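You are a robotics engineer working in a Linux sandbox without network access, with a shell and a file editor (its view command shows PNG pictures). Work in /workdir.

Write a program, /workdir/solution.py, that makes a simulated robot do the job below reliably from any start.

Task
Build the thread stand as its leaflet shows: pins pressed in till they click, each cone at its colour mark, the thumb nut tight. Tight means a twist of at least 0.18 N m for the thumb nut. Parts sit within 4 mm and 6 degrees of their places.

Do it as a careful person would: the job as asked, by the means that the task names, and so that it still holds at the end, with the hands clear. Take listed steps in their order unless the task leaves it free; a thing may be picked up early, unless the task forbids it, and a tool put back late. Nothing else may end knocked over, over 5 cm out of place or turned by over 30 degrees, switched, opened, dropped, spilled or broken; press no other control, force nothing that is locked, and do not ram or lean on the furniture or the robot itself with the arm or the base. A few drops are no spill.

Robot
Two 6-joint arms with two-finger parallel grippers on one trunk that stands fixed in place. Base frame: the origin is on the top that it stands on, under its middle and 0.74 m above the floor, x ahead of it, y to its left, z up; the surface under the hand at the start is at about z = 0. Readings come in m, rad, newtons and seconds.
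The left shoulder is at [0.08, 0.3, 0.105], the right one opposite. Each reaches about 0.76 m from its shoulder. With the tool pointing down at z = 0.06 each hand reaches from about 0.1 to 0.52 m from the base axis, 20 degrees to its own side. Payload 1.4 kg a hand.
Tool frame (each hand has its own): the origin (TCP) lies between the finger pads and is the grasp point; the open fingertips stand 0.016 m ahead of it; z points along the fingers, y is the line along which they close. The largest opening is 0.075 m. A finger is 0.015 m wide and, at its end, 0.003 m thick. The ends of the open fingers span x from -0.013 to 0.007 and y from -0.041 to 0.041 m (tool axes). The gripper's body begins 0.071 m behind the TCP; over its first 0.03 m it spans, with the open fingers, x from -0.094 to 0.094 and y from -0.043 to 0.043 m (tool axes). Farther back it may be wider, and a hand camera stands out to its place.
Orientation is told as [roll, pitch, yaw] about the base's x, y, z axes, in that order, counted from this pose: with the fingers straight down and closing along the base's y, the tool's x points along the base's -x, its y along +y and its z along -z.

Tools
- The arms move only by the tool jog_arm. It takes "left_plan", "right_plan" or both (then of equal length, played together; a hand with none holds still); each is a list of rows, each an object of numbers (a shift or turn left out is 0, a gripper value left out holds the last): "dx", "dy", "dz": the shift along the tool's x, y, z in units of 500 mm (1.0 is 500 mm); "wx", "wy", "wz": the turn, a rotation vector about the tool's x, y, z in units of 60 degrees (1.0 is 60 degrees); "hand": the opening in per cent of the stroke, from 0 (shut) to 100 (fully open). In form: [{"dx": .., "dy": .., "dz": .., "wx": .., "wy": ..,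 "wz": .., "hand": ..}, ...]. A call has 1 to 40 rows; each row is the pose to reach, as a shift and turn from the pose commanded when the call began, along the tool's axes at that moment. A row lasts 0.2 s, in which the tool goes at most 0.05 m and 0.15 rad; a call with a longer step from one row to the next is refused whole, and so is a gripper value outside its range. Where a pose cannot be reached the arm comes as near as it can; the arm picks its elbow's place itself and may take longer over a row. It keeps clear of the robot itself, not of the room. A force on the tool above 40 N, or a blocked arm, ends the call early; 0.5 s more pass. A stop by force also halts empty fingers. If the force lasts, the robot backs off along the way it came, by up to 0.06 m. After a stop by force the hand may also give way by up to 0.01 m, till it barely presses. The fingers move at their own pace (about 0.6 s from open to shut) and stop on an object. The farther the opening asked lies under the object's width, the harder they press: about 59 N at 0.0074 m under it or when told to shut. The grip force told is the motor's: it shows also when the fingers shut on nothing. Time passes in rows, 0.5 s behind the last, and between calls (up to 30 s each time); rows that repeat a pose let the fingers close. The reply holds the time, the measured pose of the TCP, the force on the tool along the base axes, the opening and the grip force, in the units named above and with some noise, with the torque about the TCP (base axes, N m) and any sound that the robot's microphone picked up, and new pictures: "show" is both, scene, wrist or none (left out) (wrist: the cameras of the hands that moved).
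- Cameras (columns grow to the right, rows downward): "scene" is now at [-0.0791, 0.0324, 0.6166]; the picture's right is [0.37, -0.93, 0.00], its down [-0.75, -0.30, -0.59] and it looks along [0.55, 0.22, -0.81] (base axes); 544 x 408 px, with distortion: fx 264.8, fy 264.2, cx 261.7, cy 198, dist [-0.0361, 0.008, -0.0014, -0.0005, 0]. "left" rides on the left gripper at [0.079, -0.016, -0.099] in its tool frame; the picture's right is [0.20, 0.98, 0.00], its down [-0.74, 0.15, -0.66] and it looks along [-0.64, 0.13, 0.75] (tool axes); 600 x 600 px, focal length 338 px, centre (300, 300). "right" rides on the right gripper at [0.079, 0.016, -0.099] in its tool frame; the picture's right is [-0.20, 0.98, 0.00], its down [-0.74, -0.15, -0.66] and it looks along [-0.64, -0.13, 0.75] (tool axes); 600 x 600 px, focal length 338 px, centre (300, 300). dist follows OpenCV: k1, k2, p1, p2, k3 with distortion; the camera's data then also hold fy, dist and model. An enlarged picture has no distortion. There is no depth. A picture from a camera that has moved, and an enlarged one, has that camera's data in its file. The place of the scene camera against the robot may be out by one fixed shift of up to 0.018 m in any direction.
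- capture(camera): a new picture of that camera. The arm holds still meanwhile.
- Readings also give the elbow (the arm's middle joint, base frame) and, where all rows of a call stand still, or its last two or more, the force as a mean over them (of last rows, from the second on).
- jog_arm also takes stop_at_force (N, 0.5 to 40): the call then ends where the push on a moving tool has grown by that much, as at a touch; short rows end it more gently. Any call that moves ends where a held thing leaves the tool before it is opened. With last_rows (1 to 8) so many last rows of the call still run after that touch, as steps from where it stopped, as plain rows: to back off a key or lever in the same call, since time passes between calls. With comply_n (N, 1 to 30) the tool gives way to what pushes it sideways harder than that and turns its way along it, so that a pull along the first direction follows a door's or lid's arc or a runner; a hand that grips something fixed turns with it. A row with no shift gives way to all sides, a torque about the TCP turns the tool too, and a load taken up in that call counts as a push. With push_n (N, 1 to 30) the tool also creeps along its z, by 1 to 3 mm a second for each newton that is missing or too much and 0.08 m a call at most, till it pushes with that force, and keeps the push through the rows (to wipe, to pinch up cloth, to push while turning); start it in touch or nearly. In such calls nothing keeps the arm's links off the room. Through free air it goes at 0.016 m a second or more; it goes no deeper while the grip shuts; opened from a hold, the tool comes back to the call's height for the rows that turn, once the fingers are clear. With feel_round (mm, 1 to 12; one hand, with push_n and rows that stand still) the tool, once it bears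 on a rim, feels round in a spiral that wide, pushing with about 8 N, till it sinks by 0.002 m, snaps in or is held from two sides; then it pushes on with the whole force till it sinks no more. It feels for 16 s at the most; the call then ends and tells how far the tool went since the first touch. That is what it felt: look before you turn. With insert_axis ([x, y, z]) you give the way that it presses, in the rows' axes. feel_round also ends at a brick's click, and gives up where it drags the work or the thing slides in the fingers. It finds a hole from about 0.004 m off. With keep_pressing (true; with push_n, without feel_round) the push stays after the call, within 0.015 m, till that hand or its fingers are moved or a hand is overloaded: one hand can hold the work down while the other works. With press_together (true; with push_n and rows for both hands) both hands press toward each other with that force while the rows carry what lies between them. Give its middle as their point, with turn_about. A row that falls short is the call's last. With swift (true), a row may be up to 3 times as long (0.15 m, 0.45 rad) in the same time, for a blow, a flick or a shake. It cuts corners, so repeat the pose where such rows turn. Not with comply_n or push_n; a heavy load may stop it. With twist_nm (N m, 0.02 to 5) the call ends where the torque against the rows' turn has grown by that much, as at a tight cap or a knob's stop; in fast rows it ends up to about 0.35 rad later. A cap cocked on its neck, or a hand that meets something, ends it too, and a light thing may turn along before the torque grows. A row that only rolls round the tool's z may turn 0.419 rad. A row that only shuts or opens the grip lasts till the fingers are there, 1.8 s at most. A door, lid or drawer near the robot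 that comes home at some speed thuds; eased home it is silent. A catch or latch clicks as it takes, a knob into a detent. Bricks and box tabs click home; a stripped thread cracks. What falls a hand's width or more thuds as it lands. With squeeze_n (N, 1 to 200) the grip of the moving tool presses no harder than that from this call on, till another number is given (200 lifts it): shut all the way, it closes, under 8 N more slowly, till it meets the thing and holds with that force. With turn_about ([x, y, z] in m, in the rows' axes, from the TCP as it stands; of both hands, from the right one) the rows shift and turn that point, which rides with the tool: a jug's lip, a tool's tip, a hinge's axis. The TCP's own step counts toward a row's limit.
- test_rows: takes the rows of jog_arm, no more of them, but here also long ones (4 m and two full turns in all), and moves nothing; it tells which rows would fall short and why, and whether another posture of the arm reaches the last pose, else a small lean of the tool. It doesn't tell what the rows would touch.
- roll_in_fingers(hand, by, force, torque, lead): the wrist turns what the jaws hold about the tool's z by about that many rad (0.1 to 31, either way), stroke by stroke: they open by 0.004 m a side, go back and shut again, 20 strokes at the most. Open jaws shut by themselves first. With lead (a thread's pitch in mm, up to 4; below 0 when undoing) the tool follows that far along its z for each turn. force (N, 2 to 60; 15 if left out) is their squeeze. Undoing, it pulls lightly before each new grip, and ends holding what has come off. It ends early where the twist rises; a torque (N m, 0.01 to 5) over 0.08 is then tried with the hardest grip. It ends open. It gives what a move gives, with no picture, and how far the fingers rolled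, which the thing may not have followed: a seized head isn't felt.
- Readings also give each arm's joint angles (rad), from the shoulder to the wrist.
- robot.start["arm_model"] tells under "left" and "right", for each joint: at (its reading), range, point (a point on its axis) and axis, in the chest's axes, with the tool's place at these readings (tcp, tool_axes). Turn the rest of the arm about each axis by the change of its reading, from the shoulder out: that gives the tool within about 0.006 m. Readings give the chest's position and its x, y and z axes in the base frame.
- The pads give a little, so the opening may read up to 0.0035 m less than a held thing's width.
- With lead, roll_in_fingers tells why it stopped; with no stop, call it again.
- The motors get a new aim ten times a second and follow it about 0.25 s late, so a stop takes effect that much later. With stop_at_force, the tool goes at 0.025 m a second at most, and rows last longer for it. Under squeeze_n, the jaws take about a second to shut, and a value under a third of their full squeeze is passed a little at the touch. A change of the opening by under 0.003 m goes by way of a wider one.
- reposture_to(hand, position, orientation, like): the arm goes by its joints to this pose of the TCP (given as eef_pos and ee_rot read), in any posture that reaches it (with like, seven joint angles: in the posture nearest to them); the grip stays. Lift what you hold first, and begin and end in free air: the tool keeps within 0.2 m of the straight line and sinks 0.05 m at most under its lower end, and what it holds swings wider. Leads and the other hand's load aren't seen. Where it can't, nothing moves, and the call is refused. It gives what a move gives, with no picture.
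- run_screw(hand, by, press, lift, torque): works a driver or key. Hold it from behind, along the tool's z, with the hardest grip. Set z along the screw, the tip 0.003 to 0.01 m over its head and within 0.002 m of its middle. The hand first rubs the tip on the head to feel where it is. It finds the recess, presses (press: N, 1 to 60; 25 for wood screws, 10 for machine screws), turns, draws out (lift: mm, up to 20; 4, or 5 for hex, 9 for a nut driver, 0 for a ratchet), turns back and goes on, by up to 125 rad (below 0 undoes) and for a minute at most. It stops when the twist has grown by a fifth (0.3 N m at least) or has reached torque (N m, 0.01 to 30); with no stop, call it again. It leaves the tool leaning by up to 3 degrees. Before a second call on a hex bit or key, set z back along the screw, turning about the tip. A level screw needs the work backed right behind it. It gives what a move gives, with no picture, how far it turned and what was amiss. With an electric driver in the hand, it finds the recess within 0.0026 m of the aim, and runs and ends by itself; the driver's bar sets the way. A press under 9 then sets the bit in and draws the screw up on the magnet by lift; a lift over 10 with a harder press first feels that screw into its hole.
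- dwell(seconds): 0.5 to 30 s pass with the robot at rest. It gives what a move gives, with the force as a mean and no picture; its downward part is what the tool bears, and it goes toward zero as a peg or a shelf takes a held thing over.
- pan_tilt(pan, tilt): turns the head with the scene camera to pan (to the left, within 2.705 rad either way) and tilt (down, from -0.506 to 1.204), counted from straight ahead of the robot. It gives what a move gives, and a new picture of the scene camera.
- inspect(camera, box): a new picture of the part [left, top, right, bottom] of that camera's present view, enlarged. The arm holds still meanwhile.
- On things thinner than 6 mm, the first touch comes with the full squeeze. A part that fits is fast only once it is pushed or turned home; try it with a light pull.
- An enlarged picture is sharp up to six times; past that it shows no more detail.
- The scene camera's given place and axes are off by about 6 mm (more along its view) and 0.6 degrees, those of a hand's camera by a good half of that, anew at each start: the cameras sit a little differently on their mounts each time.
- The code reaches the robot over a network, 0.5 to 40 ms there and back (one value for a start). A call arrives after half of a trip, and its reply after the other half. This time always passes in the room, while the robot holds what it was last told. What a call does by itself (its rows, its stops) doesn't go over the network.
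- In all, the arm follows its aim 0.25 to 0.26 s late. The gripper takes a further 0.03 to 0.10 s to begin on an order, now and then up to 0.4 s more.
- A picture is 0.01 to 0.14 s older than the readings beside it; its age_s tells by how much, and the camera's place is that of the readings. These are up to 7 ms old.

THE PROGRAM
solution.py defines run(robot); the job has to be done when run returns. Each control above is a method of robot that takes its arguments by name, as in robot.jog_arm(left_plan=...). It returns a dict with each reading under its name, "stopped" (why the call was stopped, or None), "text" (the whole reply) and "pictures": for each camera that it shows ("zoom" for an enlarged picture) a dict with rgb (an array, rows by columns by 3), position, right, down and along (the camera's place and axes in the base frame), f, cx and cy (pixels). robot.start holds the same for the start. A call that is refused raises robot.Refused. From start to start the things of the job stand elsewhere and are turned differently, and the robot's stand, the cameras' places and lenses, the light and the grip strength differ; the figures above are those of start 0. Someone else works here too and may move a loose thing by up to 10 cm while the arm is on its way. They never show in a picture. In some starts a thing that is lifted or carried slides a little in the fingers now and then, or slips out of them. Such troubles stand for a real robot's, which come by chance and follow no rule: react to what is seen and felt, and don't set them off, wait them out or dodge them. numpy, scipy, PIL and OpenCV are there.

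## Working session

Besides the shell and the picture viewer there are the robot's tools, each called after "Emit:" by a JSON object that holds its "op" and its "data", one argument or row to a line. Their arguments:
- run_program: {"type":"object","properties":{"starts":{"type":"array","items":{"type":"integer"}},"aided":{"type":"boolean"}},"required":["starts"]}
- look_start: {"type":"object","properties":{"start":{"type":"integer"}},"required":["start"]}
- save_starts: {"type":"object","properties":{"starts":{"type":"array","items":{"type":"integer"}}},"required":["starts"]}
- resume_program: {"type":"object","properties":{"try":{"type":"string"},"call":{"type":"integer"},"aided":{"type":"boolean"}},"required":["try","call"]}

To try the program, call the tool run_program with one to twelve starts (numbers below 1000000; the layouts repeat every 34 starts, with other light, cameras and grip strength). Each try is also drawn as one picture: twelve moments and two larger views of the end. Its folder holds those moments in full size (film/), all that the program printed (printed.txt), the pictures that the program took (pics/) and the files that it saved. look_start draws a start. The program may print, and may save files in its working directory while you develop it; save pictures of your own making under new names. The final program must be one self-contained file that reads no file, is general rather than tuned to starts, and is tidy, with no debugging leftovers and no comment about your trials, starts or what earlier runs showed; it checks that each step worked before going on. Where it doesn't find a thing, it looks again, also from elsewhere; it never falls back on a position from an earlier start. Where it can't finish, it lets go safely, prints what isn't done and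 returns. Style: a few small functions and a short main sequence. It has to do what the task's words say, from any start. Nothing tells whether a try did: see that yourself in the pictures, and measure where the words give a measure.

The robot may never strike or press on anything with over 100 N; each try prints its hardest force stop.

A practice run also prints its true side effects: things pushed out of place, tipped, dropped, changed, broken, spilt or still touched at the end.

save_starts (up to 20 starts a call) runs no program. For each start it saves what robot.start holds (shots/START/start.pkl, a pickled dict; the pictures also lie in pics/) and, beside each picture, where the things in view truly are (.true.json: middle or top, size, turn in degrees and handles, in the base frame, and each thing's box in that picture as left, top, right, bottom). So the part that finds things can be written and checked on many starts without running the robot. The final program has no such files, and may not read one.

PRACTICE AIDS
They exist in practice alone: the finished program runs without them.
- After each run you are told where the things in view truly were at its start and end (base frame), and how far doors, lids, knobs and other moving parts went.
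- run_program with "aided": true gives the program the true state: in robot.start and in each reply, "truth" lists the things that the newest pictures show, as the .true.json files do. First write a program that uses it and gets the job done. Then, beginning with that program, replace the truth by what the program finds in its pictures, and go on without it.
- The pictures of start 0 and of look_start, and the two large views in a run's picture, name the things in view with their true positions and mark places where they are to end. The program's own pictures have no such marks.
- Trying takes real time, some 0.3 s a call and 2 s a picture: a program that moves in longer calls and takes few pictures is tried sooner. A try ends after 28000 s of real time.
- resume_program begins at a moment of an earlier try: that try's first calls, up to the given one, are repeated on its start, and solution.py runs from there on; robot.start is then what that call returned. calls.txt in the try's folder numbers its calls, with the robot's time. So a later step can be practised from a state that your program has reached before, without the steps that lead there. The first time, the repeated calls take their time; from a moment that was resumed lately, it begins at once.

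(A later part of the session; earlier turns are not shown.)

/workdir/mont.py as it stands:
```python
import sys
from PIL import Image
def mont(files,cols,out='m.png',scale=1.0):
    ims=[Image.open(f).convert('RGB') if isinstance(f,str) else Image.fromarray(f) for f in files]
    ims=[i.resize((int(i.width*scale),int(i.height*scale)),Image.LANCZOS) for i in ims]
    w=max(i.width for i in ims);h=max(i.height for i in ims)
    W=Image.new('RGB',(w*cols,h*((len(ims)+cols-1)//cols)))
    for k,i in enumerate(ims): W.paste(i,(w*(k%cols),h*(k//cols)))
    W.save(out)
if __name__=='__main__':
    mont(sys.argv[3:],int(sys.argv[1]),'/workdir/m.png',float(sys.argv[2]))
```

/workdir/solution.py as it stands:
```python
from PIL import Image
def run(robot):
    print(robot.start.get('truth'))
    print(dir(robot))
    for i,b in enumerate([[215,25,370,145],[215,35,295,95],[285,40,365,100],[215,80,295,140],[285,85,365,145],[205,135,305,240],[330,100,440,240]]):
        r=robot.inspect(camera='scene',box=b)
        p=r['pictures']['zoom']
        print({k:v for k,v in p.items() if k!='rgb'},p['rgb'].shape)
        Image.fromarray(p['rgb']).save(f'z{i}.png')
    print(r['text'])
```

View /workdir/m.png

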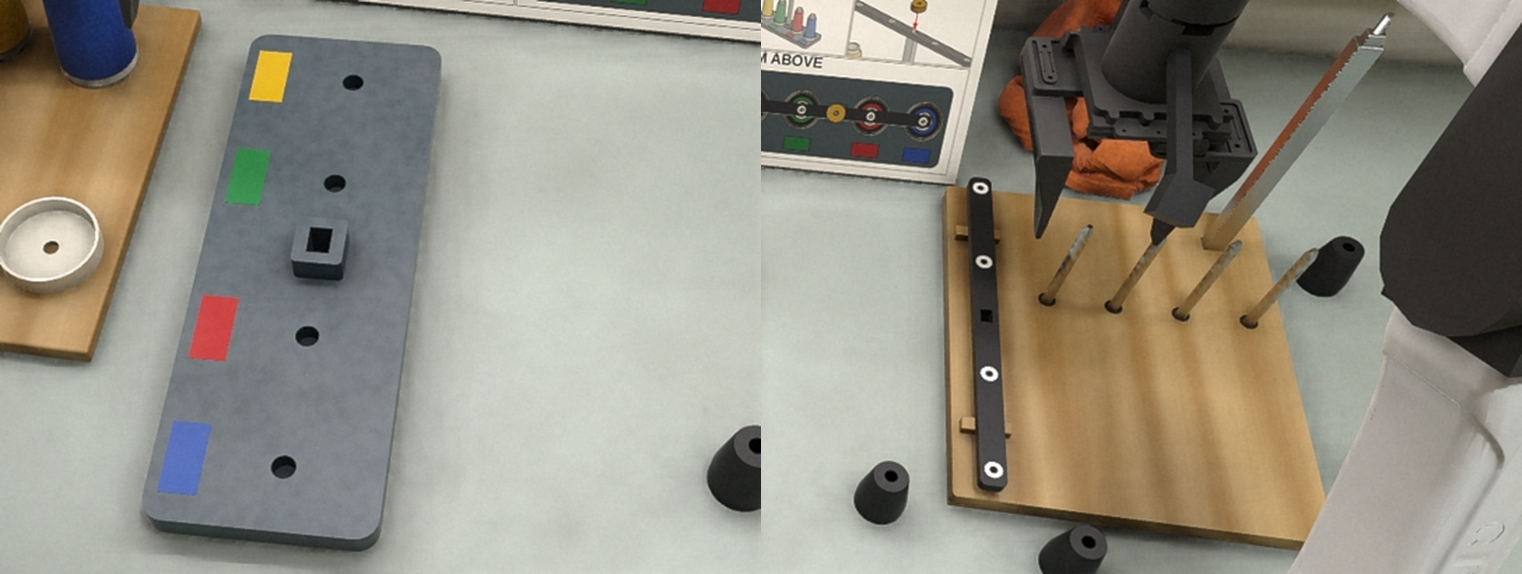

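```bash
cd /workdir; mkdir -p src; cat > src/kin0.py <<'E'
import numpy as np, cv2, time, pickle
from scipy.spatial.transform import Rotation as Rot
DOWN=np.diag([-1.,1.,-1.])
def rv(v): return cv2.Rodrigues(np.asarray(v,float))[0]
def logr(R): return Rot.from_matrix(R).as_rotvec()
def pose(p,R):
    T=np.eye(4);T[:3,:3]=R;T[:3,3]=p;return T
def read(r,h): return pose(r[h+'_eef_pos'],Rot.from_euler('xyz',r[h+'_ee_rot']).as_matrix()@DOWN)
def lean(az,th,roll=0): return rv([0,0,az])@rv([0,-th,0])@DOWN@rv([0,0,roll])
def rows_to(T0,T1,step=0.03,astep=0.12,hold=0,hand=None):
    D=np.linalg.inv(T0)@T1; d=D[:3,3]; w=logr(D[:3,:3])
    n=int(max(1,np.ceil(np.linalg.norm(d)/step),np.ceil(np.linalg.norm(w)/astep)))
    out=[]
    for k in list(range(1,n+1))+[n]*hold:
        a=d*k/n/0.5;b=w*k/n/np.radians(60)
        out.append(dict(dx=a[0],dy=a[1],dz=a[2],wx=b[0],wy=b[1],wz=b[2]))
        if hand is not None: out[-1]['hand']=hand
    return [{k:float(v) for k,v in o.items()} for o in out]
E
cat src/kin0.py > solution.py; cat >> solution.py <<'E'
def run(robot):
    np.set_printoptions(precision=4,suppress=True,linewidth=200)
    log=[]
    base=[t for t in robot.start['truth'] if 'base' in t['name']][0]
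    c=np.array(base['centre'])
    rng=np.random.default_rng(0)
    t00=time.time()
    for h,sy in (('left',1),('right',-1)):
        r=robot.start
        cmd=read(r,h)
        def go(T,show=None):
            nonlocal cmd,r
            t=time.time()
            kw={h+'_plan':rows_to(cmd,T,hold=2)}
            if show: kw['show']=show
            r=robot.jog_arm(**kw); cmd=T
            E=read(r,h)
            print(h,'err',(E[:3,3]-T[:3,3])*1000,np.degrees(logr(E[:3,:3]@T[:3,:3].T)),r[h+'_ft_force'],r['stopped'],'%.2fs'%(time.time()-t),r['clock'])
            log.append((h,T,r))
        go(pose([0.33,0.3*sy,0.16],lean(0,0)))
        go(pose([0.28,0.3*sy,0.17],lean(0,0.1)))
        az=np.arctan2(c[1]-0.3*sy,c[0]-0.06)
        d=np.hypot(c[1]-0.3*sy,c[0]-0.06)
        go(pose([0.06+0.22*np.cos(az),0.3*sy+0.22*np.sin(az),0.17],lean(az,0.1)))
        for i in range(16):
            a=az+rng.uniform(-0.6,0.6); th=rng.uniform(0,0.35); z=rng.uniform(0.11,0.16); roll=rng.uniform(-0.4,0.4)
            back=rng.uniform(0.03,0.14)
            p=c+[-back*np.cos(a-roll),-back*np.sin(a-roll),0];p[2]=z
            go(pose(p,lean(a,th,roll)),'wrist')
        print(r['text'])
        # small steps
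        T=cmd.copy()
        for ax in range(3):
            for s in [1]*6+[-1]*6:
                T=T.copy();T[ax,3]+=0.001*s; go(T)
        go(pose([0.06+0.22*np.cos(az),0.3*sy+0.22*np.sin(az),0.17],lean(az,0.1)))
        go(pose([0.28,0.3*sy,0.17],lean(0,0.1)))
    pickle.dump((robot.start,log),open('log.pkl','wb'))
    print('total',time.time()-t00)
E
```

```text
(no output)
```

Emit:
{"op": "run_program", "data": {
  "starts": [2,12,6],
  "aided": true
}}

```text
start 2: the program ran to its end; ended at 160 s after 114 calls; force stops 0; side effects: none; picture: runs/004_start2/film.png
truly, at the start (base frame, m): thread stand base middle [0.36, 0.055, 0.018], turned -90.0 degrees; cone dish middle [0.136, 0.467, 0.007], turned -25.0 degrees; cone holder middle [0.242, 0.062, 0.02], turned -137.0 degrees; yellow thread cone middle [0.458, 0.38, 0.067], turned 90.0 degrees; cone dish middle [0.283, 0.286, 0.019], turned 32.0 degrees; cone holder middle [0.46, -0.3, 0.036], turned -162.0 degrees; green thread cone middle [0.428, 0.554, 0.055], turned 24.0 degrees; cone dish middle [0.379, 0.302, 0.019], turned 135.0 degrees; cone holder middle [0.316, -0.372, 0.036], turned 169.0 degrees; red thread cone middle [0.454, 0.457, 0.067], turned 75.0 degrees; cone dish middle [0.48, 0.116, 0.007], turned -168.0 degrees; cone holder middle [0.256, -0.115, 0.02], turned -32.0 degrees; blue thread cone middle [0.468, 0.259, 0.067], turned 55.0 degrees; steel mast middle [0.48, -0.355, 0.117], turned -90.0 degrees; thread guide bar middle [0.37, -0.168, 0.028], turned 0.0 degrees; spool pin middle [0.405, -0.22, 0.052], turned 90.0 degrees
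truly, at the end (base frame, m): thread stand base middle [0.36, 0.055, 0.018], turned -90.0 degrees; cone holder middle [0.242, 0.062, 0.02], turned -137.0 degrees; yellow thread cone middle [0.458, 0.38, 0.067], turned 90.0 degrees; cone dish middle [0.283, 0.286, 0.019], turned 32.0 degrees; cone holder middle [0.46, -0.3, 0.036], turned -162.0 degrees; green thread cone middle [0.428, 0.554, 0.055], turned 24.0 degrees; cone dish middle [0.379, 0.302, 0.019], turned 135.0 degrees; cone holder middle [0.316, -0.372, 0.036], turned 169.0 degrees; red thread cone middle [0.454, 0.457, 0.067], turned 75.0 degrees; cone dish middle [0.48, 0.116, 0.007], turned -168.0 degrees; cone holder middle [0.256, -0.115, 0.02], turned -32.0 degrees; blue thread cone middle [0.468, 0.259, 0.067], turned 55.0 degrees; steel mast middle [0.48, -0.355, 0.117], turned -90.0 degrees; thread guide bar middle [0.37, -0.168, 0.028], turned 0.0 degrees; spool pin middle [0.405, -0.22, 0.052], turned 90.0 degrees; spool pin middle [0.405, -0.27, 0.052], turned 90.0 degrees
, 1.8] None 0.83s 129.4
right err [ -2.9851 -29.4699  -5.7409] [-2.1614  0.8369 14.0832] [4.8, 5.1, 1.0] None 0.60s 130.5
right err [ -3.4851 -29.9699  -5.6409] [-2.1623  0.8348 14.1977] [6.3, 3.9, 1.2] None 0.65s 131.7
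right err [ -3.7851 -30.7699  -5.7409] [-2.1623  0.8348 14.1977] [4.4, 5.0, 1.0] None 0.60s 132.8
right err [ -4.0851 -31.4699  -5.7409] [-2.1623  0.8348 14.1977] [3.5, 3.1, 0.5] None 0.99s 133.9
right err [ -4.0851 -32.4699  -5.6409] [-2.1623  0.8348 14.1977] [3.8, 2.3, 0.3] None 0.72s 135.0
right err [ -4.1851 -31.4699  -5.5409] [-2.1623  0.8348 14.1977] [4.2, 1.8, 0.8] None 0.66s 136.1
right err [ -3.9851 -30.5699  -5.5409] [-2.1623  0.8348 14.1977] [3.3, 2.3, 0.6] None 0.61s 137.2
right err [ -3.3851 -30.0699  -5.4409] [-2.1153  0.8026 14.0829] [4.1, 3.3, 1.6] None 0.83s 138.4
right err [ -3.0851 -29.3699  -5.5409] [-2.0232  0.734  14.0825] [5.2, 5.8, 2.6] None 0.75s 139.5
right err [ -2.8851 -28.1699  -5.5409] [-2.0232  0.734  14.0825] [5.6, 7.5, 2.6] None 0.77s 140.6
right err [ -2.5851 -27.5699  -5.5409] [-2.0684  0.7704 13.9681] [6.6, 7.8, 3.2] None 1.03s 141.7
right err [ -2.5851 -27.6699  -6.4409] [-2.0684  0.7704 13.9681] [5.2, 5.5, 1.1] None 0.70s 142.8
right err [ -2.5851 -27.7699  -7.3409] [-2.0684  0.7704 13.9681] [4.2, 5.1, -0.4] None 0.71s 144.0
right err [ -2.5851 -27.7699  -8.3409] [-2.0684  0.7704 13.9681] [4.1, 4.6, -0.1] None 0.80s 145.1
right err [ -2.5851 -27.7699  -9.1409] [-1.9767  0.7007 14.025 ] [3.6, 4.7, -0.9] None 0.80s 146.2
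right err [ -2.6851 -27.7699 -10.0409] [-1.9767  0.7007 14.025 ] [3.3, 4.3, -1.3] None 0.82s 147.3
right err [ -2.4851 -27.5699 -10.4409] [-1.9767  0.7007 14.025 ] [1.1, 2.5, -2.3] None 0.78s 148.4
right err [ -2.3851 -27.5699  -9.3409] [-1.9767  0.7007 14.025 ] [2.1, 2.7, -0.9] None 1.05s 149.6
right err [ -2.3851 -27.5699  -8.2409] [-1.9767  0.7007 14.025 ] [2.1, 3.0, -1.6] None 0.78s 150.7
right err [ -2.4851 -27.3699  -7.2409] [-1.8846  0.6321 14.0245] [2.5, 2.6, -1.3] None 0.75s 151.8
right err [ -2.3851 -27.5699  -6.1409] [-1.8846  0.6321 14.0245] [4.1, 3.7, 0.8] None 0.79s 152.9
right err [ -2.3851 -27.5699  -5.1409] [-1.8846  0.6321 14.0245] [5.4, 6.4, 2.4] None 0.69s 154.0
right err [ -2.3851 -27.6699  -4.1409] [-1.8846  0.6321 14.0245] [5.3, 5.2, 1.8] None 0.68s 155.1
right err [ 44.8988 -47.0347   4.2   ] [ 1.0579 -0.6912 14.0844] [3.5, 4.4, 3.3] None 1.62s 157.7
right err [ 79.1 -27.4   4.4] [ 0.1224 -0.9113 15.2976] [-7.9, 2.3, -6.6] None 2.03s 160.2
total 131.10030674934387

start 12: the program ran to its end; ended at 162 s after 114 calls; force stops 0; side effects: none; picture: runs/004_start12/film.png
truly, at the start (base frame, m): thread stand base middle [0.265, 0.083, 0.018], turned -1.0 degrees; cone dish middle [0.292, 0.283, 0.019], turned 6.0 degrees; cone holder middle [0.178, -0.344, 0.02], turned 22.0 degrees; yellow thread cone middle [0.468, 0.366, 0.067], turned -137.0 degrees; cone dish middle [0.143, 0.45, 0.007], turned -177.0 degrees; cone holder middle [0.478, -0.249, 0.036], turned -96.0 degrees; cone dish middle [0.167, 0.309, 0.007], turned 13.0 degrees; cone holder middle [0.408, -0.082, 0.02], turned 101.0 degrees; red thread cone middle [0.459, 0.495, 0.067], turned 54.0 degrees; cone dish middle [0.275, 0.371, 0.019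], turned -178.0 degrees; cone holder middle [0.323, -0.347, 0.036], turned -53.0 degrees; blue thread cone middle [0.45, 0.185, 0.022], turned 8.0 degrees; steel mast middle [0.48, -0.355, 0.117], turned -90.0 degrees; thread guide bar middle [0.37, -0.168, 0.028], turned 0.0 degrees; spool pin middle [0.405, -0.22, 0.052], turned 90.0 degrees; spool pin middle [0.405, -0.27, 0.052], turned 90.0 degrees
truly, at the end (base frame, m): thread stand base middle [0.265, 0.083, 0.018], turned -1.0 degrees; cone dish middle [0.292, 0.283, 0.019], turned 6.0 degrees; cone holder middle [0.178, -0.344, 0.02], turned 22.0 degrees; yellow thread cone middle [0.468, 0.366, 0.067], turned -137.0 degrees; cone holder middle [0.478, -0.249, 0.036], turned -96.0 degrees; green thread cone middle [0.357, 0.5, 0.067], turned -168.0 degrees; cone dish middle [0.167, 0.309, 0.007], turned 13.0 degrees; cone holder middle [0.408, -0.082, 0.02], turned 101.0 degrees; red thread cone middle [0.459, 0.495, 0.067], turned 54.0 degrees; cone dish middle [0.275, 0.371, 0.019], turned -178.0 degrees; cone holder middle [0.323, -0.347, 0.036], turned -53.0 degrees; blue thread cone middle [0.45, 0.185, 0.022], turned 8.0 degrees; steel mast middle [0.48, -0.355, 0.117], turned -90.0 degrees; thread guide bar middle [0.37, -0.168, 0.028], turned 0.0 degrees; spool pin middle [0.405, -0.22, 0.052], turned 90.0 degrees; spool pin middle [0.405, -0.27, 0.052], turned 90.0 degrees
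 -8.2409] [-2.2663  0.3556 -0.3336] [3.4, 3.5, 0.2] None 0.92s 131.0
right err [ 1.4898 -5.5601 -8.2409] [-2.2663  0.3556 -0.3336] [2.0, 2.6, -0.5] None 0.69s 132.1
right err [ 1.2898 -6.3601 -8.2409] [-2.2663  0.3556 -0.3336] [0.4, -0.4, -1.9] None 0.75s 133.2
right err [ 1.3898 -7.2601 -8.1409] [-2.2663  0.3556 -0.3336] [-0.9, -1.2, -3.2] None 0.67s 134.4
right err [ 1.2898 -8.0601 -8.0409] [-2.2663  0.3556 -0.3336] [-0.8, -2.0, -3.0] None 0.72s 135.5
right err [ 0.9898 -8.8601 -8.0409] [-2.1689  0.2953 -0.3345] [-1.9, -4.3, -3.3] None 0.64s 136.6
right err [ 0.8898 -7.7601 -7.8409] [-2.1689  0.2953 -0.3345] [-1.1, -1.9, -1.6] None 0.80s 137.7
right err [ 0.9898 -6.7601 -7.6409] [-2.111   0.3883 -0.3008] [1.1, 0.8, -1.4] None 1.11s 138.9
right err [ 0.9898 -5.7601 -7.3409] [-2.0136  0.328  -0.3016] [2.0, 1.7, -0.5] None 0.73s 140.0
right err [ 1.2898 -4.9601 -7.2409] [-2.0136  0.328  -0.3016] [1.6, 2.5, 0.8] None 0.78s 141.1
right err [ 1.0898 -3.8601 -7.2409] [-2.0136  0.328  -0.3016] [3.1, 4.0, 1.4] None 0.83s 142.2
right err [ 1.3898 -3.0601 -7.1409] [-2.0136  0.328  -0.3016] [3.6, 5.5, 1.6] None 0.87s 143.3
right err [ 1.2898 -3.0601 -8.0409] [-2.0136  0.328  -0.3016] [2.9, 4.5, 1.2] None 0.85s 144.5
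right err [ 1.2898 -3.0601 -9.0409] [-2.0136  0.328  -0.3016] [2.5, 4.7, 1.2] None 0.81s 145.6
right err [ 1.2898 -3.0601 -9.8409] [-2.0136  0.328  -0.3016] [1.8, 3.1, -0.9] None 1.16s 146.7
right err [  1.8898  -3.3601 -10.6409] [-2.0133  0.3301 -0.4162] [0.1, 1.2, -2.0] None 0.89s 147.8
right err [  1.6898  -3.1601 -11.4409] [-1.9938  0.2514 -0.3189] [1.2, 1.1, -2.2] None 0.75s 148.9
right err [  1.5898  -3.0601 -12.3409] [-1.9938  0.2514 -0.3189] [1.1, 0.6, -3.0] None 0.77s 150.1
right err [  1.5898  -2.9601 -11.1409] [-1.9938  0.2514 -0.3189] [0.7, 2.0, -1.5] None 0.68s 151.2
right err [  1.6898  -2.7601 -10.3409] [-1.8672  0.2395 -0.4174] [2.6, 3.5, -0.7] None 0.72s 152.3
right err [ 1.7898 -2.7601 -9.3409] [-1.8672  0.2395 -0.4174] [2.9, 4.8, 1.2] None 0.85s 153.4
right err [ 1.8898 -2.8601 -8.2409] [-1.8672  0.2395 -0.4174] [2.7, 5.9, 1.4] None 1.25s 154.6
right err [ 1.8898 -2.8601 -7.2409] [-1.8672  0.2395 -0.4174] [4.3, 6.1, 1.5] None 0.84s 155.7
right err [ 1.5898 -2.6601 -6.3409] [-1.8674  0.2376 -0.3028] [2.7, 5.0, 2.4] None 0.83s 156.8
right err [ 1.6816 11.0368  0.1   ] [ 1.5828  0.6291 -0.7354] [3.7, 4.8, 4.2] None 1.63s 159.1
right err [-2.6  4.8 -2.1] [ 0.6845 -0.0525  0.8711] [-5.3, 0.2, -4.4] None 2.10s 161.8
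total 135.04343676567078

start 6: the program ran to its end; ended at 161 s after 114 calls; force stops 0; side effects: none; picture: runs/004_start6/film.png
truly, at the start (base frame, m): thread stand base middle [0.31, 0.055, 0.018], turned -90.0 degrees; cone dish middle [0.142, 0.48, 0.007], turned -13.0 degrees; cone holder middle [0.291, -0.215, 0.036], turned -91.0 degrees; yellow thread cone middle [0.42, 0.369, 0.067], turned -115.0 degrees; cone dish middle [0.249, 0.375, 0.019], turned -133.0 degrees; cone holder middle [0.116, -0.182, 0.02], turned -105.0 degrees; green thread cone middle [0.323, 0.6, 0.023], turned -10.0 degrees; cone dish middle [0.171, 0.2, 0.007], turned -162.0 degrees; cone holder middle [0.185, -0.111, 0.02], turned -162.0 degrees; red thread cone middle [0.436, 0.459, 0.067], turned 122.0 degrees; cone dish middle [0.138, 0.065, 0.007], turned -40.0 degrees; cone holder middle [0.307, -0.274, 0.036], turned 1.0 degrees; blue thread cone middle [0.408, 0.292, 0.067], turned 90.0 degrees; steel mast middle [0.43, -0.355, 0.117], turned -90.0 degrees; thread guide bar middle [0.32, -0.168, 0.028], turned 0.0 degrees; spool pin middle [0.355, -0.22, 0.052], turned 90.0 degrees
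truly, at the end (base frame, m): thread stand base middle [0.31, 0.055, 0.018], turned -90.0 degrees; cone holder middle [0.291, -0.215, 0.036], turned -91.0 degrees; yellow thread cone middle [0.42, 0.369, 0.067], turned -115.0 degrees; cone dish middle [0.249, 0.375, 0.019], turned -133.0 degrees; cone holder middle [0.116, -0.182, 0.02], turned -105.0 degrees; green thread cone middle [0.323, 0.6, 0.023], turned -10.0 degrees; cone dish middle [0.171, 0.2, 0.007], turned -162.0 degrees; cone holder middle [0.185, -0.111, 0.02], turned -162.0 degrees; red thread cone middle [0.436, 0.459, 0.067], turned 122.0 degrees; cone dish middle [0.138, 0.065, 0.007], turned -40.0 degrees; cone holder middle [0.307, -0.274, 0.036], turned 1.0 degrees; blue thread cone middle [0.408, 0.292, 0.067], turned 90.0 degrees; steel mast middle [0.43, -0.355, 0.117], turned -90.0 degrees; thread guide bar middle [0.32, -0.168, 0.028], turned 0.0 degrees; spool pin middle [0.355, -0.22, 0.052], turned 90.0 degrees; spool pin middle [0.355, -0.27, 0.052], turned 90.0 degrees
3.1821 -8.9409] [-2.0274  0.4855 -0.3292] [4.8, 5.7, 2.4] None 1.04s 130.2
right err [ 0.7673 -3.9821 -8.9409] [-2.0274  0.4855 -0.3292] [4.2, 5.1, 1.6] None 0.75s 131.4
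right err [ 0.6673 -4.9821 -8.8409] [-2.0274  0.4855 -0.3292] [3.7, 4.3, 1.1] None 0.81s 132.5
right err [ 0.4673 -5.8821 -8.8409] [-2.0274  0.4855 -0.3292] [2.7, 3.0, 0.5] None 0.74s 133.6
right err [ 0.4673 -6.4821 -8.6409] [-2.0274  0.4855 -0.3292] [1.6, 0.8, -0.3] None 0.81s 134.7
right err [ 0.4673 -7.3821 -8.5409] [-1.9827  0.4496 -0.3296] [0.3, -1.1, -2.7] None 0.68s 135.8
right err [ 0.4673 -6.2821 -8.4409] [-1.9827  0.4496 -0.3296] [1.4, 0.5, -1.1] None 0.85s 136.9
right err [ 0.4673 -5.2821 -8.3409] [-1.9827  0.4496 -0.3296] [2.2, 2.7, 0.3] None 1.06s 138.1
right err [ 0.4673 -4.2821 -8.2409] [-1.9827  0.4496 -0.3296] [4.7, 4.3, 2.2] None 0.89s 139.2
right err [ 0.6673 -3.2821 -8.2409] [-1.8933  0.378  -0.3305] [4.8, 5.0, 2.0] None 0.83s 140.3
right err [ 0.9673 -2.5821 -8.1409] [-1.8933  0.378  -0.3305] [4.6, 6.0, 1.1] None 0.81s 141.4
right err [ 0.8673 -1.3821 -8.3409] [-1.8933  0.378  -0.3305] [6.7, 7.3, 2.8] None 0.76s 142.5
right err [ 1.2673 -1.6821 -9.4409] [-1.8933  0.378  -0.3305] [5.1, 7.1, 2.5] None 0.74s 143.6
right err [  1.3673  -1.7821 -10.3409] [-1.8929  0.3799 -0.4451] [5.1, 6.7, 0.9] None 0.72s 144.7
right err [  1.3673  -1.8821 -11.3409] [-1.8929  0.3799 -0.4451] [4.2, 6.4, 1.3] None 1.04s 145.8
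right err [  1.7673  -2.0821 -12.2409] [-1.8929  0.3799 -0.4451] [2.4, 5.1, -0.3] None 0.83s 147.0
right err [  1.6673  -2.0821 -13.1409] [-1.8036  0.3081 -0.446 ] [2.7, 4.9, -0.8] None 0.65s 148.1
right err [  1.2673  -1.6821 -13.9409] [-1.7352  0.3915 -0.2973] [1.5, 2.5, -2.5] None 0.64s 149.2
right err [  1.4673  -2.0821 -12.6409] [-1.7348  0.3932 -0.4119] [2.5, 3.1, -1.2] None 0.79s 150.3
right err [  1.0673  -1.7821 -11.5409] [-1.7352  0.3915 -0.2973] [2.1, 3.5, -0.9] None 0.67s 151.4
right err [  1.4673  -2.0821 -10.4409] [-1.7348  0.3932 -0.4119] [3.1, 4.0, 0.2] None 0.75s 152.5
right err [ 1.4673 -1.9821 -9.4409] [-1.6455  0.3214 -0.4127] [2.7, 4.5, 0.2] None 1.13s 153.6
right err [ 0.9673 -1.6821 -8.4409] [-1.6802  0.2772 -0.3152] [3.7, 5.9, 1.7] None 0.82s 154.8
right err [ 1.3673 -1.9821 -7.4409] [-1.6455  0.3214 -0.4127] [6.2, 6.2, 2.1] None 0.86s 155.9
right err [ 4.1287  9.1268 -0.8   ] [ 1.4767  0.4797 -1.1956] [4.5, 4.5, 3.2] None 1.91s 158.2
right err [-1.   2.7 -1.3] [ 0.3992  0.1142 -0.0749] [-5.0, 1.4, -5.4] None 1.87s 160.7
total 136.2425262928009
```

```bash
cd /workdir; head -78 runs/004_start12/printed.txt | cut -c1-130; grep -n "right err" runs/004_start2/printed.txt | head -19 | cut -c1-150 | tail -8; ls runs/004_start12/pics | head -8; python3 mont.py 4 0.66 $(ls runs/004_start12/pics/*left.png | sed -n 2,9p)
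```

```text
left err [ 8.5 -5.1 -1.7] [-0.967  -1.2658  0.6195] [6.1, -1.5, 2.8] None 1.03s 1.6
left err [-2.8 -4.3  4.4] [-0.8026  0.8558  0.4416] [4.5, 1.4, 4.7] None 0.99s 2.9
left err [-9.3788  6.4225 -1.7   ] [0.6863 1.93   1.0589] [-3.6, 5.2, -3.1] None 1.96s 5.2
left err [0.0615 0.4783 1.1513] [ 0.8722  1.509  -0.8197] [5.1, -3.2, 2.9] None 2.32s 7.1
left err [ 1.0466 -1.8832 -7.5748] [ 0.0145  0.9238 -0.4527] [1.2, 1.5, -4.6] None 1.82s 8.5
left err [ 0.2525  1.0044 -3.7702] [-0.076  -1.2646 -1.6229] [-4.2, 4.3, -4.8] None 1.47s 10.0
left err [-2.0619  2.5214  0.0269] [1.6013 0.7985 1.1512] [2.0, -5.1, 3.2] None 3.21s 12.7
left err [-3.2551 -3.1307 -2.8312] [-1.1794 -0.2034  0.8483] [-5.4, 2.2, -4.9] None 2.48s 14.7
left err [1.0957 5.4125 2.1582] [ 1.6305  0.0629 -0.1028] [4.1, 0.4, 5.2] None 1.69s 16.6
left err [-2.7634  3.4104  3.3452] [-0.3367  0.8056 -0.7074] [-0.3, 1.9, 1.5] None 1.65s 18.4
left err [-0.2448  0.6884 -2.0744] [ 0.0887 -1.1705  0.8452] [-6.2, 3.3, -5.2] None 2.40s 20.5
left err [ 3.8832 -3.8616  5.285 ] [-2.1104 -0.7251 -0.7142] [1.3, 1.4, 3.6] None 1.99s 22.8
left err [ 2.681  -8.8453  0.9406] [-1.7144 -0.0754 -0.8907] [2.5, -3.5, 2.4] None 2.52s 24.8
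left err [-1.8785 -3.3623 -3.6242] [-0.7048 -0.6963  0.8071] [-4.7, 4.9, -5.2] None 1.72s 26.1
left err [-6.8435  7.1981 -1.0162] [1.5711 0.7253 0.9129] [-6.2, 3.8, -4.3] None 2.41s 28.6
left err [-1.7496 -0.3403  0.5623] [ 0.3495  1.8215 -0.778 ] [3.8, -3.1, 2.4] None 1.59s 30.0
left err [-0.3791 -0.5288 -1.1057] [-1.5549 -0.1607 -0.7147] [-3.0, 5.9, -4.8] None 2.12s 31.9
left err [-4.1061 -0.6335  0.3811] [0.4126 1.7218 0.5215] [2.3, -3.8, 3.2] None 2.11s 33.8
left err [ 0.8425  0.1903 -3.1548] [ 0.0414 -1.0827  0.7101] [-5.1, 2.5, -5.8] None 1.41s 35.4
clock: 35.4
left_eef_pos: [0.2414, 0.16, 0.1566]
left_ee_rot: [0.096, -0.208, -1.262]
left_ft_force: [-5.1, 2.5, -5.8]
left_mean force: [-5.17, 1.99, -5.2]
left_ft_torque: [-0.06, -0.2, 0.13]
left_grip_width: 0.075
left_finger_force: 0.0
left_joint angles: [0.737, -0.222, 0.0, 1.885, 1.251, 1.55, -0.513]
left_elbow: [0.0319, 0.325, 0.3629]
right_eef_pos: [0.3903, -0.2172, 0.1223]
right_ee_rot: [0.023, 0.007, 0.009]
right_ft_force: [1.1, 0.5, 0.1]
right_mean force: [-0.13, -0.01, -0.08]
right_ft_torque: [-0.01, 0.01, 0.03]
right_grip_width: 0.075
right_finger_force: 0.0
right_joint angles: [0.208, 0.442, 0.0, 1.297, 1.407, 1.546, 0.199]
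right_elbow: [0.1899, -0.2726, 0.3438]
left joints allow a turn about the tool's z of: [1.571, -2.793]
chest position: [-0.0001, -0.0001, 0.105]
chest axes: [[1.0, 0.0, 0.0], [0.0, 1.0, 0.0], [0.0, 0.0, 1.0]]
head pan, tilt: [0.11, 0.962]
left err [ 0.3425  0.5903 -2.8548] [ 0.0403 -1.0827  0.5955] [-5.0, 1.1, -6.2] None 0.81s 36.5
left err [-0.6575  0.6903 -2.8548] [ 0.0403 -1.0827  0.5955] [-6.2, 2.9, -5.5] None 0.68s 37.6
left err [-0.4575  0.1903 -2.0548] [ 0.0414 -1.0827  0.7101] [-5.5, 2.5, -6.4] None 0.68s 38.7
left err [-0.7575  0.5903 -2.9548] [ 0.2265 -0.9073  0.6849] [-5.8, 2.1, -4.9] None 0.76s 39.9
left err [-0.4575  0.1903 -2.4548] [ 0.2265 -0.9073  0.6849] [-6.4, 2.0, -6.0] None 0.65s 41.0
left err [-0.0575 -0.2097 -2.0548] [ 0.1171 -0.9415  0.6858] [-5.5, 2.1, -5.7] None 1.01s 42.1
left err [ 0.9425 -0.3097 -1.9548] [ 0.1171 -0.9415  0.6858] [-3.5, 1.2, -3.3] None 0.74s 43.2
left err [ 1.7425 -0.5097 -1.7548] [ 0.1162 -0.9416  0.5712] [-1.9, 1.3, -3.4] None 0.71s 44.4
left err [ 2.3425 -1.0097 -1.7548] [ 0.1157 -0.9416  0.5139] [-1.2, 1.2, -2.5] None 0.70s 45.5
left err [ 3.4425 -1.0097 -1.7548] [ 0.1157 -0.9416  0.5139] [-1.2, 0.3, -2.0] None 0.63s 46.6
left err [ 4.3425 -1.0097 -1.5548] [ 0.1157 -0.9416  0.5139] [0.0, 0.3, -2.2] None 0.91s 47.7
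left err [ 5.0425 -1.3097 -1.5548] [ 0.0053 -0.9756  0.4003] [1.3, -0.4, -0.5] None 0.82s 48.8
left err [ 5.0425 -2.1097 -1.5548] [ 0.0053 -0.9756  0.4003] [1.0, -2.1, 0.5] None 0.71s 50.0
left err [ 5.2425 -2.9097 -1.5548] [ 0.0058 -0.9756  0.4576] [1.3, -2.2, 0.3] None 0.69s 51.1
left err [ 5.5425 -3.3097 -1.4548] [ 0.0073 -0.9756  0.6295] [0.4, -2.3, 1.1] None 0.67s 52.2
left err [ 5.6425 -4.1097 -1.4548] [ 0.1171 -0.9415  0.6858] [2.2, -3.7, 0.7] None 1.04s 53.3
left err [ 6.3425 -4.1097 -1.3548] [ 0.1502 -1.0486  0.6518] [1.6, -3.9, 1.1] None 0.72s 54.4
left err [ 5.5425 -4.5097 -1.2548] [ 0.3015 -0.7663  0.5463] [1.4, -4.3, 0.9] None 0.62s 55.6
left err [ 5.5425 -3.5097 -1.2548] [ 0.3022 -0.766   0.6609] [2.2, -3.7, 1.0] None 0.70s 56.7
left err [ 5.4425 -2.6097 -1.3548] [ 0.2635 -0.8369  0.5583] [1.3, -3.8, 0.1] None 0.72s 57.8
left err [ 5.2425 -1.8097 -1.3548] [ 0.2635 -0.8369  0.5583] [1.7, -1.7, 0.0] None 0.95s 58.9
left err [ 4.8425 -1.3097 -1.5548] [ 0.2631 -0.8371  0.501 ] [0.8, -0.6, 0.1] None 0.75s 60.0
left err [ 4.7425 -0.5097 -1.4548] [ 0.3003 -0.7668  0.3744] [0.0, -0.8, -1.0] None 0.64s 61.2
left err [ 4.5425  0.2903 -1.4548] [ 0.3003 -0.7668  0.3744] [-0.1, 1.7, -2.4] None 0.69s 62.3
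left err [ 4.5425  0.1903 -2.4548] [ 0.1909 -0.8007  0.3753] [0.2, 0.9, -2.1] None 0.71s 63.4
left err [ 4.5425  0.1903 -3.3548] [ 0.1909 -0.8007  0.3753] [-0.4, 0.5, -3.1] None 0.99s 64.5
left err [ 3.9425  0.5903 -4.2548] [ 0.3931 -0.6793  0.3621] [-0.4, 2.7, -4.3] None 0.68s 65.7
left err [ 2.9425  0.9903 -5.2548] [ 0.5233 -0.5217  0.2236] [-0.9, 2.9, -3.8] None 0.66s 66.8
left err [ 2.5425  1.4903 -5.8548] [ 0.5995 -0.3805  0.2003] [-1.0, 2.8, -4.5] None 0.80s 67.9
left err [ 3.2425  0.9903 -5.0548] [ 0.4138 -0.5555  0.2243] [-1.8, 3.4, -5.0] None 0.73s 69.0
left err [ 3.2425  0.7903 -3.9548] [ 0.4138 -0.5555  0.2243] [-1.8, 2.5, -3.7] None 0.89s 70.1
left err [ 3.1425  0.6903 -2.8548] [ 0.4138 -0.5555  0.2243] [1.0, 1.9, -3.3] None 0.72s 71.2
left err [ 3.1425  0.6903 -1.8548] [ 0.4471 -0.6627  0.2472] [0.6, 1.7, -1.3] None 0.81s 72.4
left err [ 3.1425  0.5903 -0.8548] [ 0.4471 -0.6627  0.2472] [0.6, 0.6, 0.2] None 0.85s 73.5
left err [3.0425 0.4903 0.1452] [ 0.4471 -0.6627  0.2472] [0.6, 0.1, 0.9] None 0.72s 74.6
left err [3.1425 0.5903 1.0452] [ 0.4138 -0.5555  0.2243] [0.9, 0.5, 0.0] None 0.95s 75.7
92:right err [ -0.0388 -34.429    2.9969] [ 0.8057 -0.1533 14.5715] [-6.3, -9.6, -6.2] None 1.50s 101.0
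93:right err [  2.5877 -31.4473  -3.7935] [-0.8754  1.7499 13.4196] [6.9, 6.8, 3.2] None 1.81s 102.5
94:right err [  2.1915 -29.9361   4.4145] [-0.3076 -1.4813 13.7372] [-8.6, -7.2, -5.3] None 1.49s 103.8
95:right err [ -0.4696 -37.7639  -3.4253] [-1.193   1.6201 14.9923] [7.5, 5.6, 3.5] None 1.77s 105.8
96:right err [  6.2615 -24.8393   5.0854] [-0.2034 -1.2843 13.8988] [-6.2, -4.0, -4.1] None 2.27s 108.1
97:right err [ 14.6615 -18.5419   3.7647] [ 1.4123 -1.0614 13.9036] [-7.6, -4.5, -4.3] None 1.55s 109.6
98:right err [ -6.3352 -37.2791   7.1685] [ 0.5208  0.3214 14.74  ] [3.5, 2.7, 4.4] None 2.78s 112.8
99:right err [ -4.1851 -26.5699  -6.6409] [-2.3112  1.0215 13.9288] [6.7, 8.1, 2.6] None 2.26s 114.9
000_left.json
000_left.png
000_right.json
000_right.png
000_scene.json
000_scene.png
005_left.json
005_left.png
```

View /workdir/m.png

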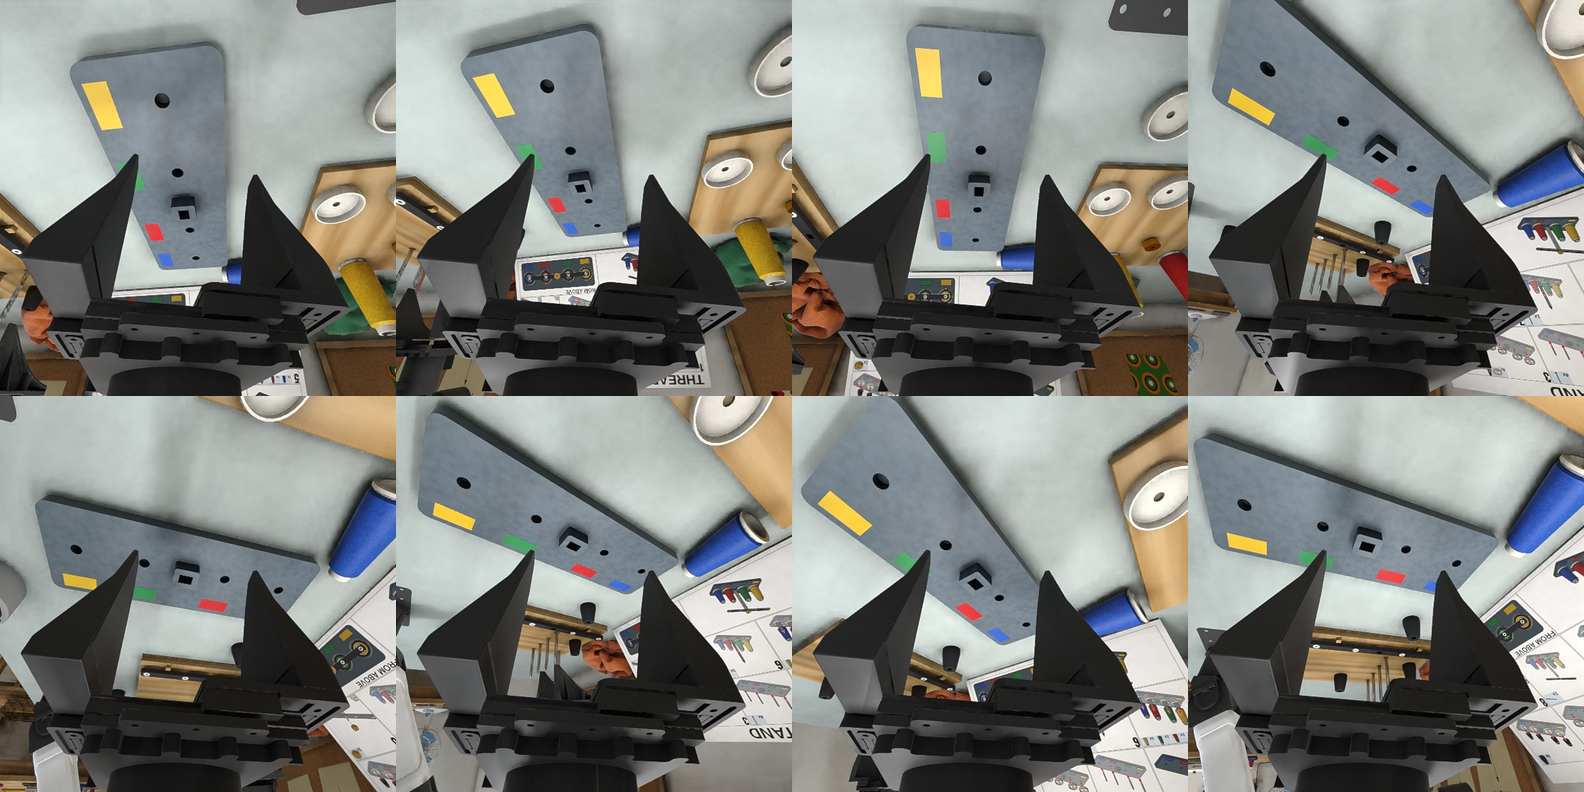

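```bash
cd /workdir; cat > a1.py <<'E'
exec(open('src/kin0.py').read())
np.set_printoptions(precision=4,suppress=True,linewidth=200)
def fkm(m,q):
    T=np.eye(4);pts=[]
    for a,p,q0,qq in zip(m['axis'],m['point'],m['at'],q):
        a=np.array(a);p=np.array(p)
        if not a.any(): continue
        pts.append((T[:3,:3]@p+T[:3,3],T[:3,:3]@a))
        R=rv(a/np.linalg.norm(a)*(qq-q0)); T=T@pose(p-R@p,R)
    return T@pose(m['tcp'],np.array(m['tool_axes']).T),pts
for s in (0,2,7):
  st=pickle.load(open(f'shots/{s}/start.pkl','rb'))
  for h in('left','right'):
    T,pts=fkm(st['arm_model'][h],[0,0,0,np.pi/2,np.pi/2,np.pi/2,0])
    print(s,h,T[:3,3],T[:3,:3].ravel(),[p for p,a in pts])
for s in range(34):
  st=pickle.load(open(f'shots/{s}/start.pkl','rb'))
  print(s,st['left_eef_pos'],st['right_eef_pos'],st['left_ee_rot'][2],st['right_ee_rot'][2],st['pictures']['scene']['position'],st['pictures']['scene']['f'],st['pictures']['left']['f'],st['pictures']['right']['f'],'dist' in st['pictures']['left'], st['chest position']) if s%3==0 else 0
E
python3 a1.py
```

```text
0 left [0.281  0.3    0.0837] [-1.     -0.0001  0.0002 -0.0001  1.     -0.     -0.0001 -0.0001 -1.    ] [array([ 0.06  ,  0.3   , -0.0409]), array([0.08  , 0.2999, 0.    ]), array([0.0799, 0.3   , 0.2641]), array([0.325, 0.3  , 0.324]), array([0.3644, 0.3   , 0.2501]), array([0.325 , 0.3   , 0.2148])]
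0 right [ 0.281  -0.3     0.0838] [-1.      0.0001 -0.0001  0.      1.     -0.      0.0001  0.     -1.    ] [array([ 0.06  , -0.3   , -0.0409]), array([ 0.08, -0.3 ,  0.  ]), array([ 0.08  , -0.2999,  0.264 ]), array([ 0.325, -0.3  ,  0.324]), array([ 0.3645, -0.3   ,  0.2501]), array([ 0.325 , -0.3   ,  0.2147])]
2 left [0.281  0.3    0.0837] [-1.0001  0.0001  0.0001  0.0001  1.     -0.     -0.      0.     -1.    ] [array([ 0.06  ,  0.3   , -0.0409]), array([0.08, 0.3 , 0.  ]), array([0.0799, 0.3   , 0.2641]), array([0.325, 0.3  , 0.324]), array([0.3645, 0.3   , 0.25  ]), array([0.325 , 0.3   , 0.2147])]
2 right [ 0.281  -0.3     0.0837] [-1.     -0.      0.0001 -0.      1.     -0.     -0.0001 -0.     -1.    ] [array([ 0.06  , -0.3   , -0.0409]), array([ 0.08, -0.3 ,  0.  ]), array([ 0.08 , -0.3  ,  0.264]), array([ 0.3249, -0.3   ,  0.324 ]), array([ 0.3644, -0.3   ,  0.2501]), array([ 0.3249, -0.3   ,  0.2148])]
7 left [0.281  0.3    0.0837] [-1.      0.      0.      0.      1.      0.      0.0001  0.0001 -1.    ] [array([ 0.06  ,  0.3   , -0.0409]), array([0.08, 0.3 , 0.  ]), array([0.0799, 0.3   , 0.2641]), array([0.3249, 0.3   , 0.324 ]), array([0.3645, 0.3   , 0.25  ]), array([0.325 , 0.3   , 0.2147])]
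7 right [ 0.281  -0.3001  0.0837] [-1.     -0.0001  0.0001 -0.0001  1.      0.     -0.0001 -0.     -1.    ] [array([ 0.06  , -0.3   , -0.0409]), array([ 0.08, -0.3 ,  0.  ]), array([ 0.08  , -0.2999,  0.2641]), array([ 0.325, -0.3  ,  0.324]), array([ 0.3645, -0.2999,  0.25  ]), array([ 0.325 , -0.3   ,  0.2148])]
0 [0.3987, 0.292, 0.1166] [0.4004, -0.2923, 0.1226] 0.009 -0.005 [-0.0791  0.0324  0.6166] 264.8 337.7 337.7 False [0.0001, -0.0, 0.1049]
3 [0.2219, 0.5052, 0.1157] [0.3086, -0.2936, 0.124] 0.018 -0.004 [-0.0735  0.0162  0.6175] 272.3 337.7 337.7 False [-0.0001, -0.0002, 0.1049]
6 [0.4005, 0.2918, 0.1159] [0.3896, -0.2184, 0.1231] 0.004 0.012 [-0.0772  0.0104  0.6126] 261.4 337.7 337.7 False [-0.0002, -0.0002, 0.1051]
9 [0.4004, 0.2912, 0.1148] [0.4003, -0.2929, 0.1225] 0.007 -0.008 [-0.0752 -0.005   0.6142] 285.9 337.7 337.7 False [0.0001, 0.0, 0.105]
12 [0.4006, 0.2926, 0.1142] [0.3902, -0.2172, 0.1224] 0.01 0.009 [-0.0749  0.0095  0.6149] 238.0 337.7 337.7 False [-0.0001, -0.0001, 0.105]
15 [0.397, 0.2931, 0.1248] [0.2656, -0.461, 0.122] 0.009 -0.023 [-0.0725  0.01    0.6176] 273.8 337.7 337.7 False [-0.0002, -0.0001, 0.105]
18 [0.3998, 0.2924, 0.1152] [0.4007, -0.2925, 0.1226] 0.01 -0.002 [-0.074  -0.0053  0.6156] 296.0 337.7 337.7 False [0.0001, -0.0, 0.1051]
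21 [0.3995, 0.2922, 0.1176] [0.3075, -0.2927, 0.1243] 0.007 0.007 [-0.0857  0.0177  0.606 ] 265.8 337.7 337.7 False [-0.0001, -0.0, 0.1051]
24 [0.3988, 0.2918, 0.1148] [0.4012, -0.2926, 0.1219] 0.007 -0.007 [-0.0809  0.0314  0.6144] 295.1 337.7 337.7 False [-0.0001, 0.0002, 0.105]
27 [0.3995, 0.2924, 0.1182] [0.3904, -0.2182, 0.1242] 0.009 0.009 [-0.0719  0.0176  0.6197] 262.3 337.7 337.7 False [-0.0002, 0.0001, 0.105]
30 [0.3999, 0.2933, 0.1152] [0.3905, -0.2181, 0.1227] 0.007 0.01 [-0.0701  0.0138  0.6212] 243.4 337.7 337.7 False [-0.0001, 0.0001, 0.105]
33 [0.3987, 0.2916, 0.1155] [0.1861, -0.6284, 0.1164] 0.007 -0.024 [-0.0768 -0.0171  0.6141] 223.6 337.7 337.7 False [-0.0, 0.0002, 0.1047]
```

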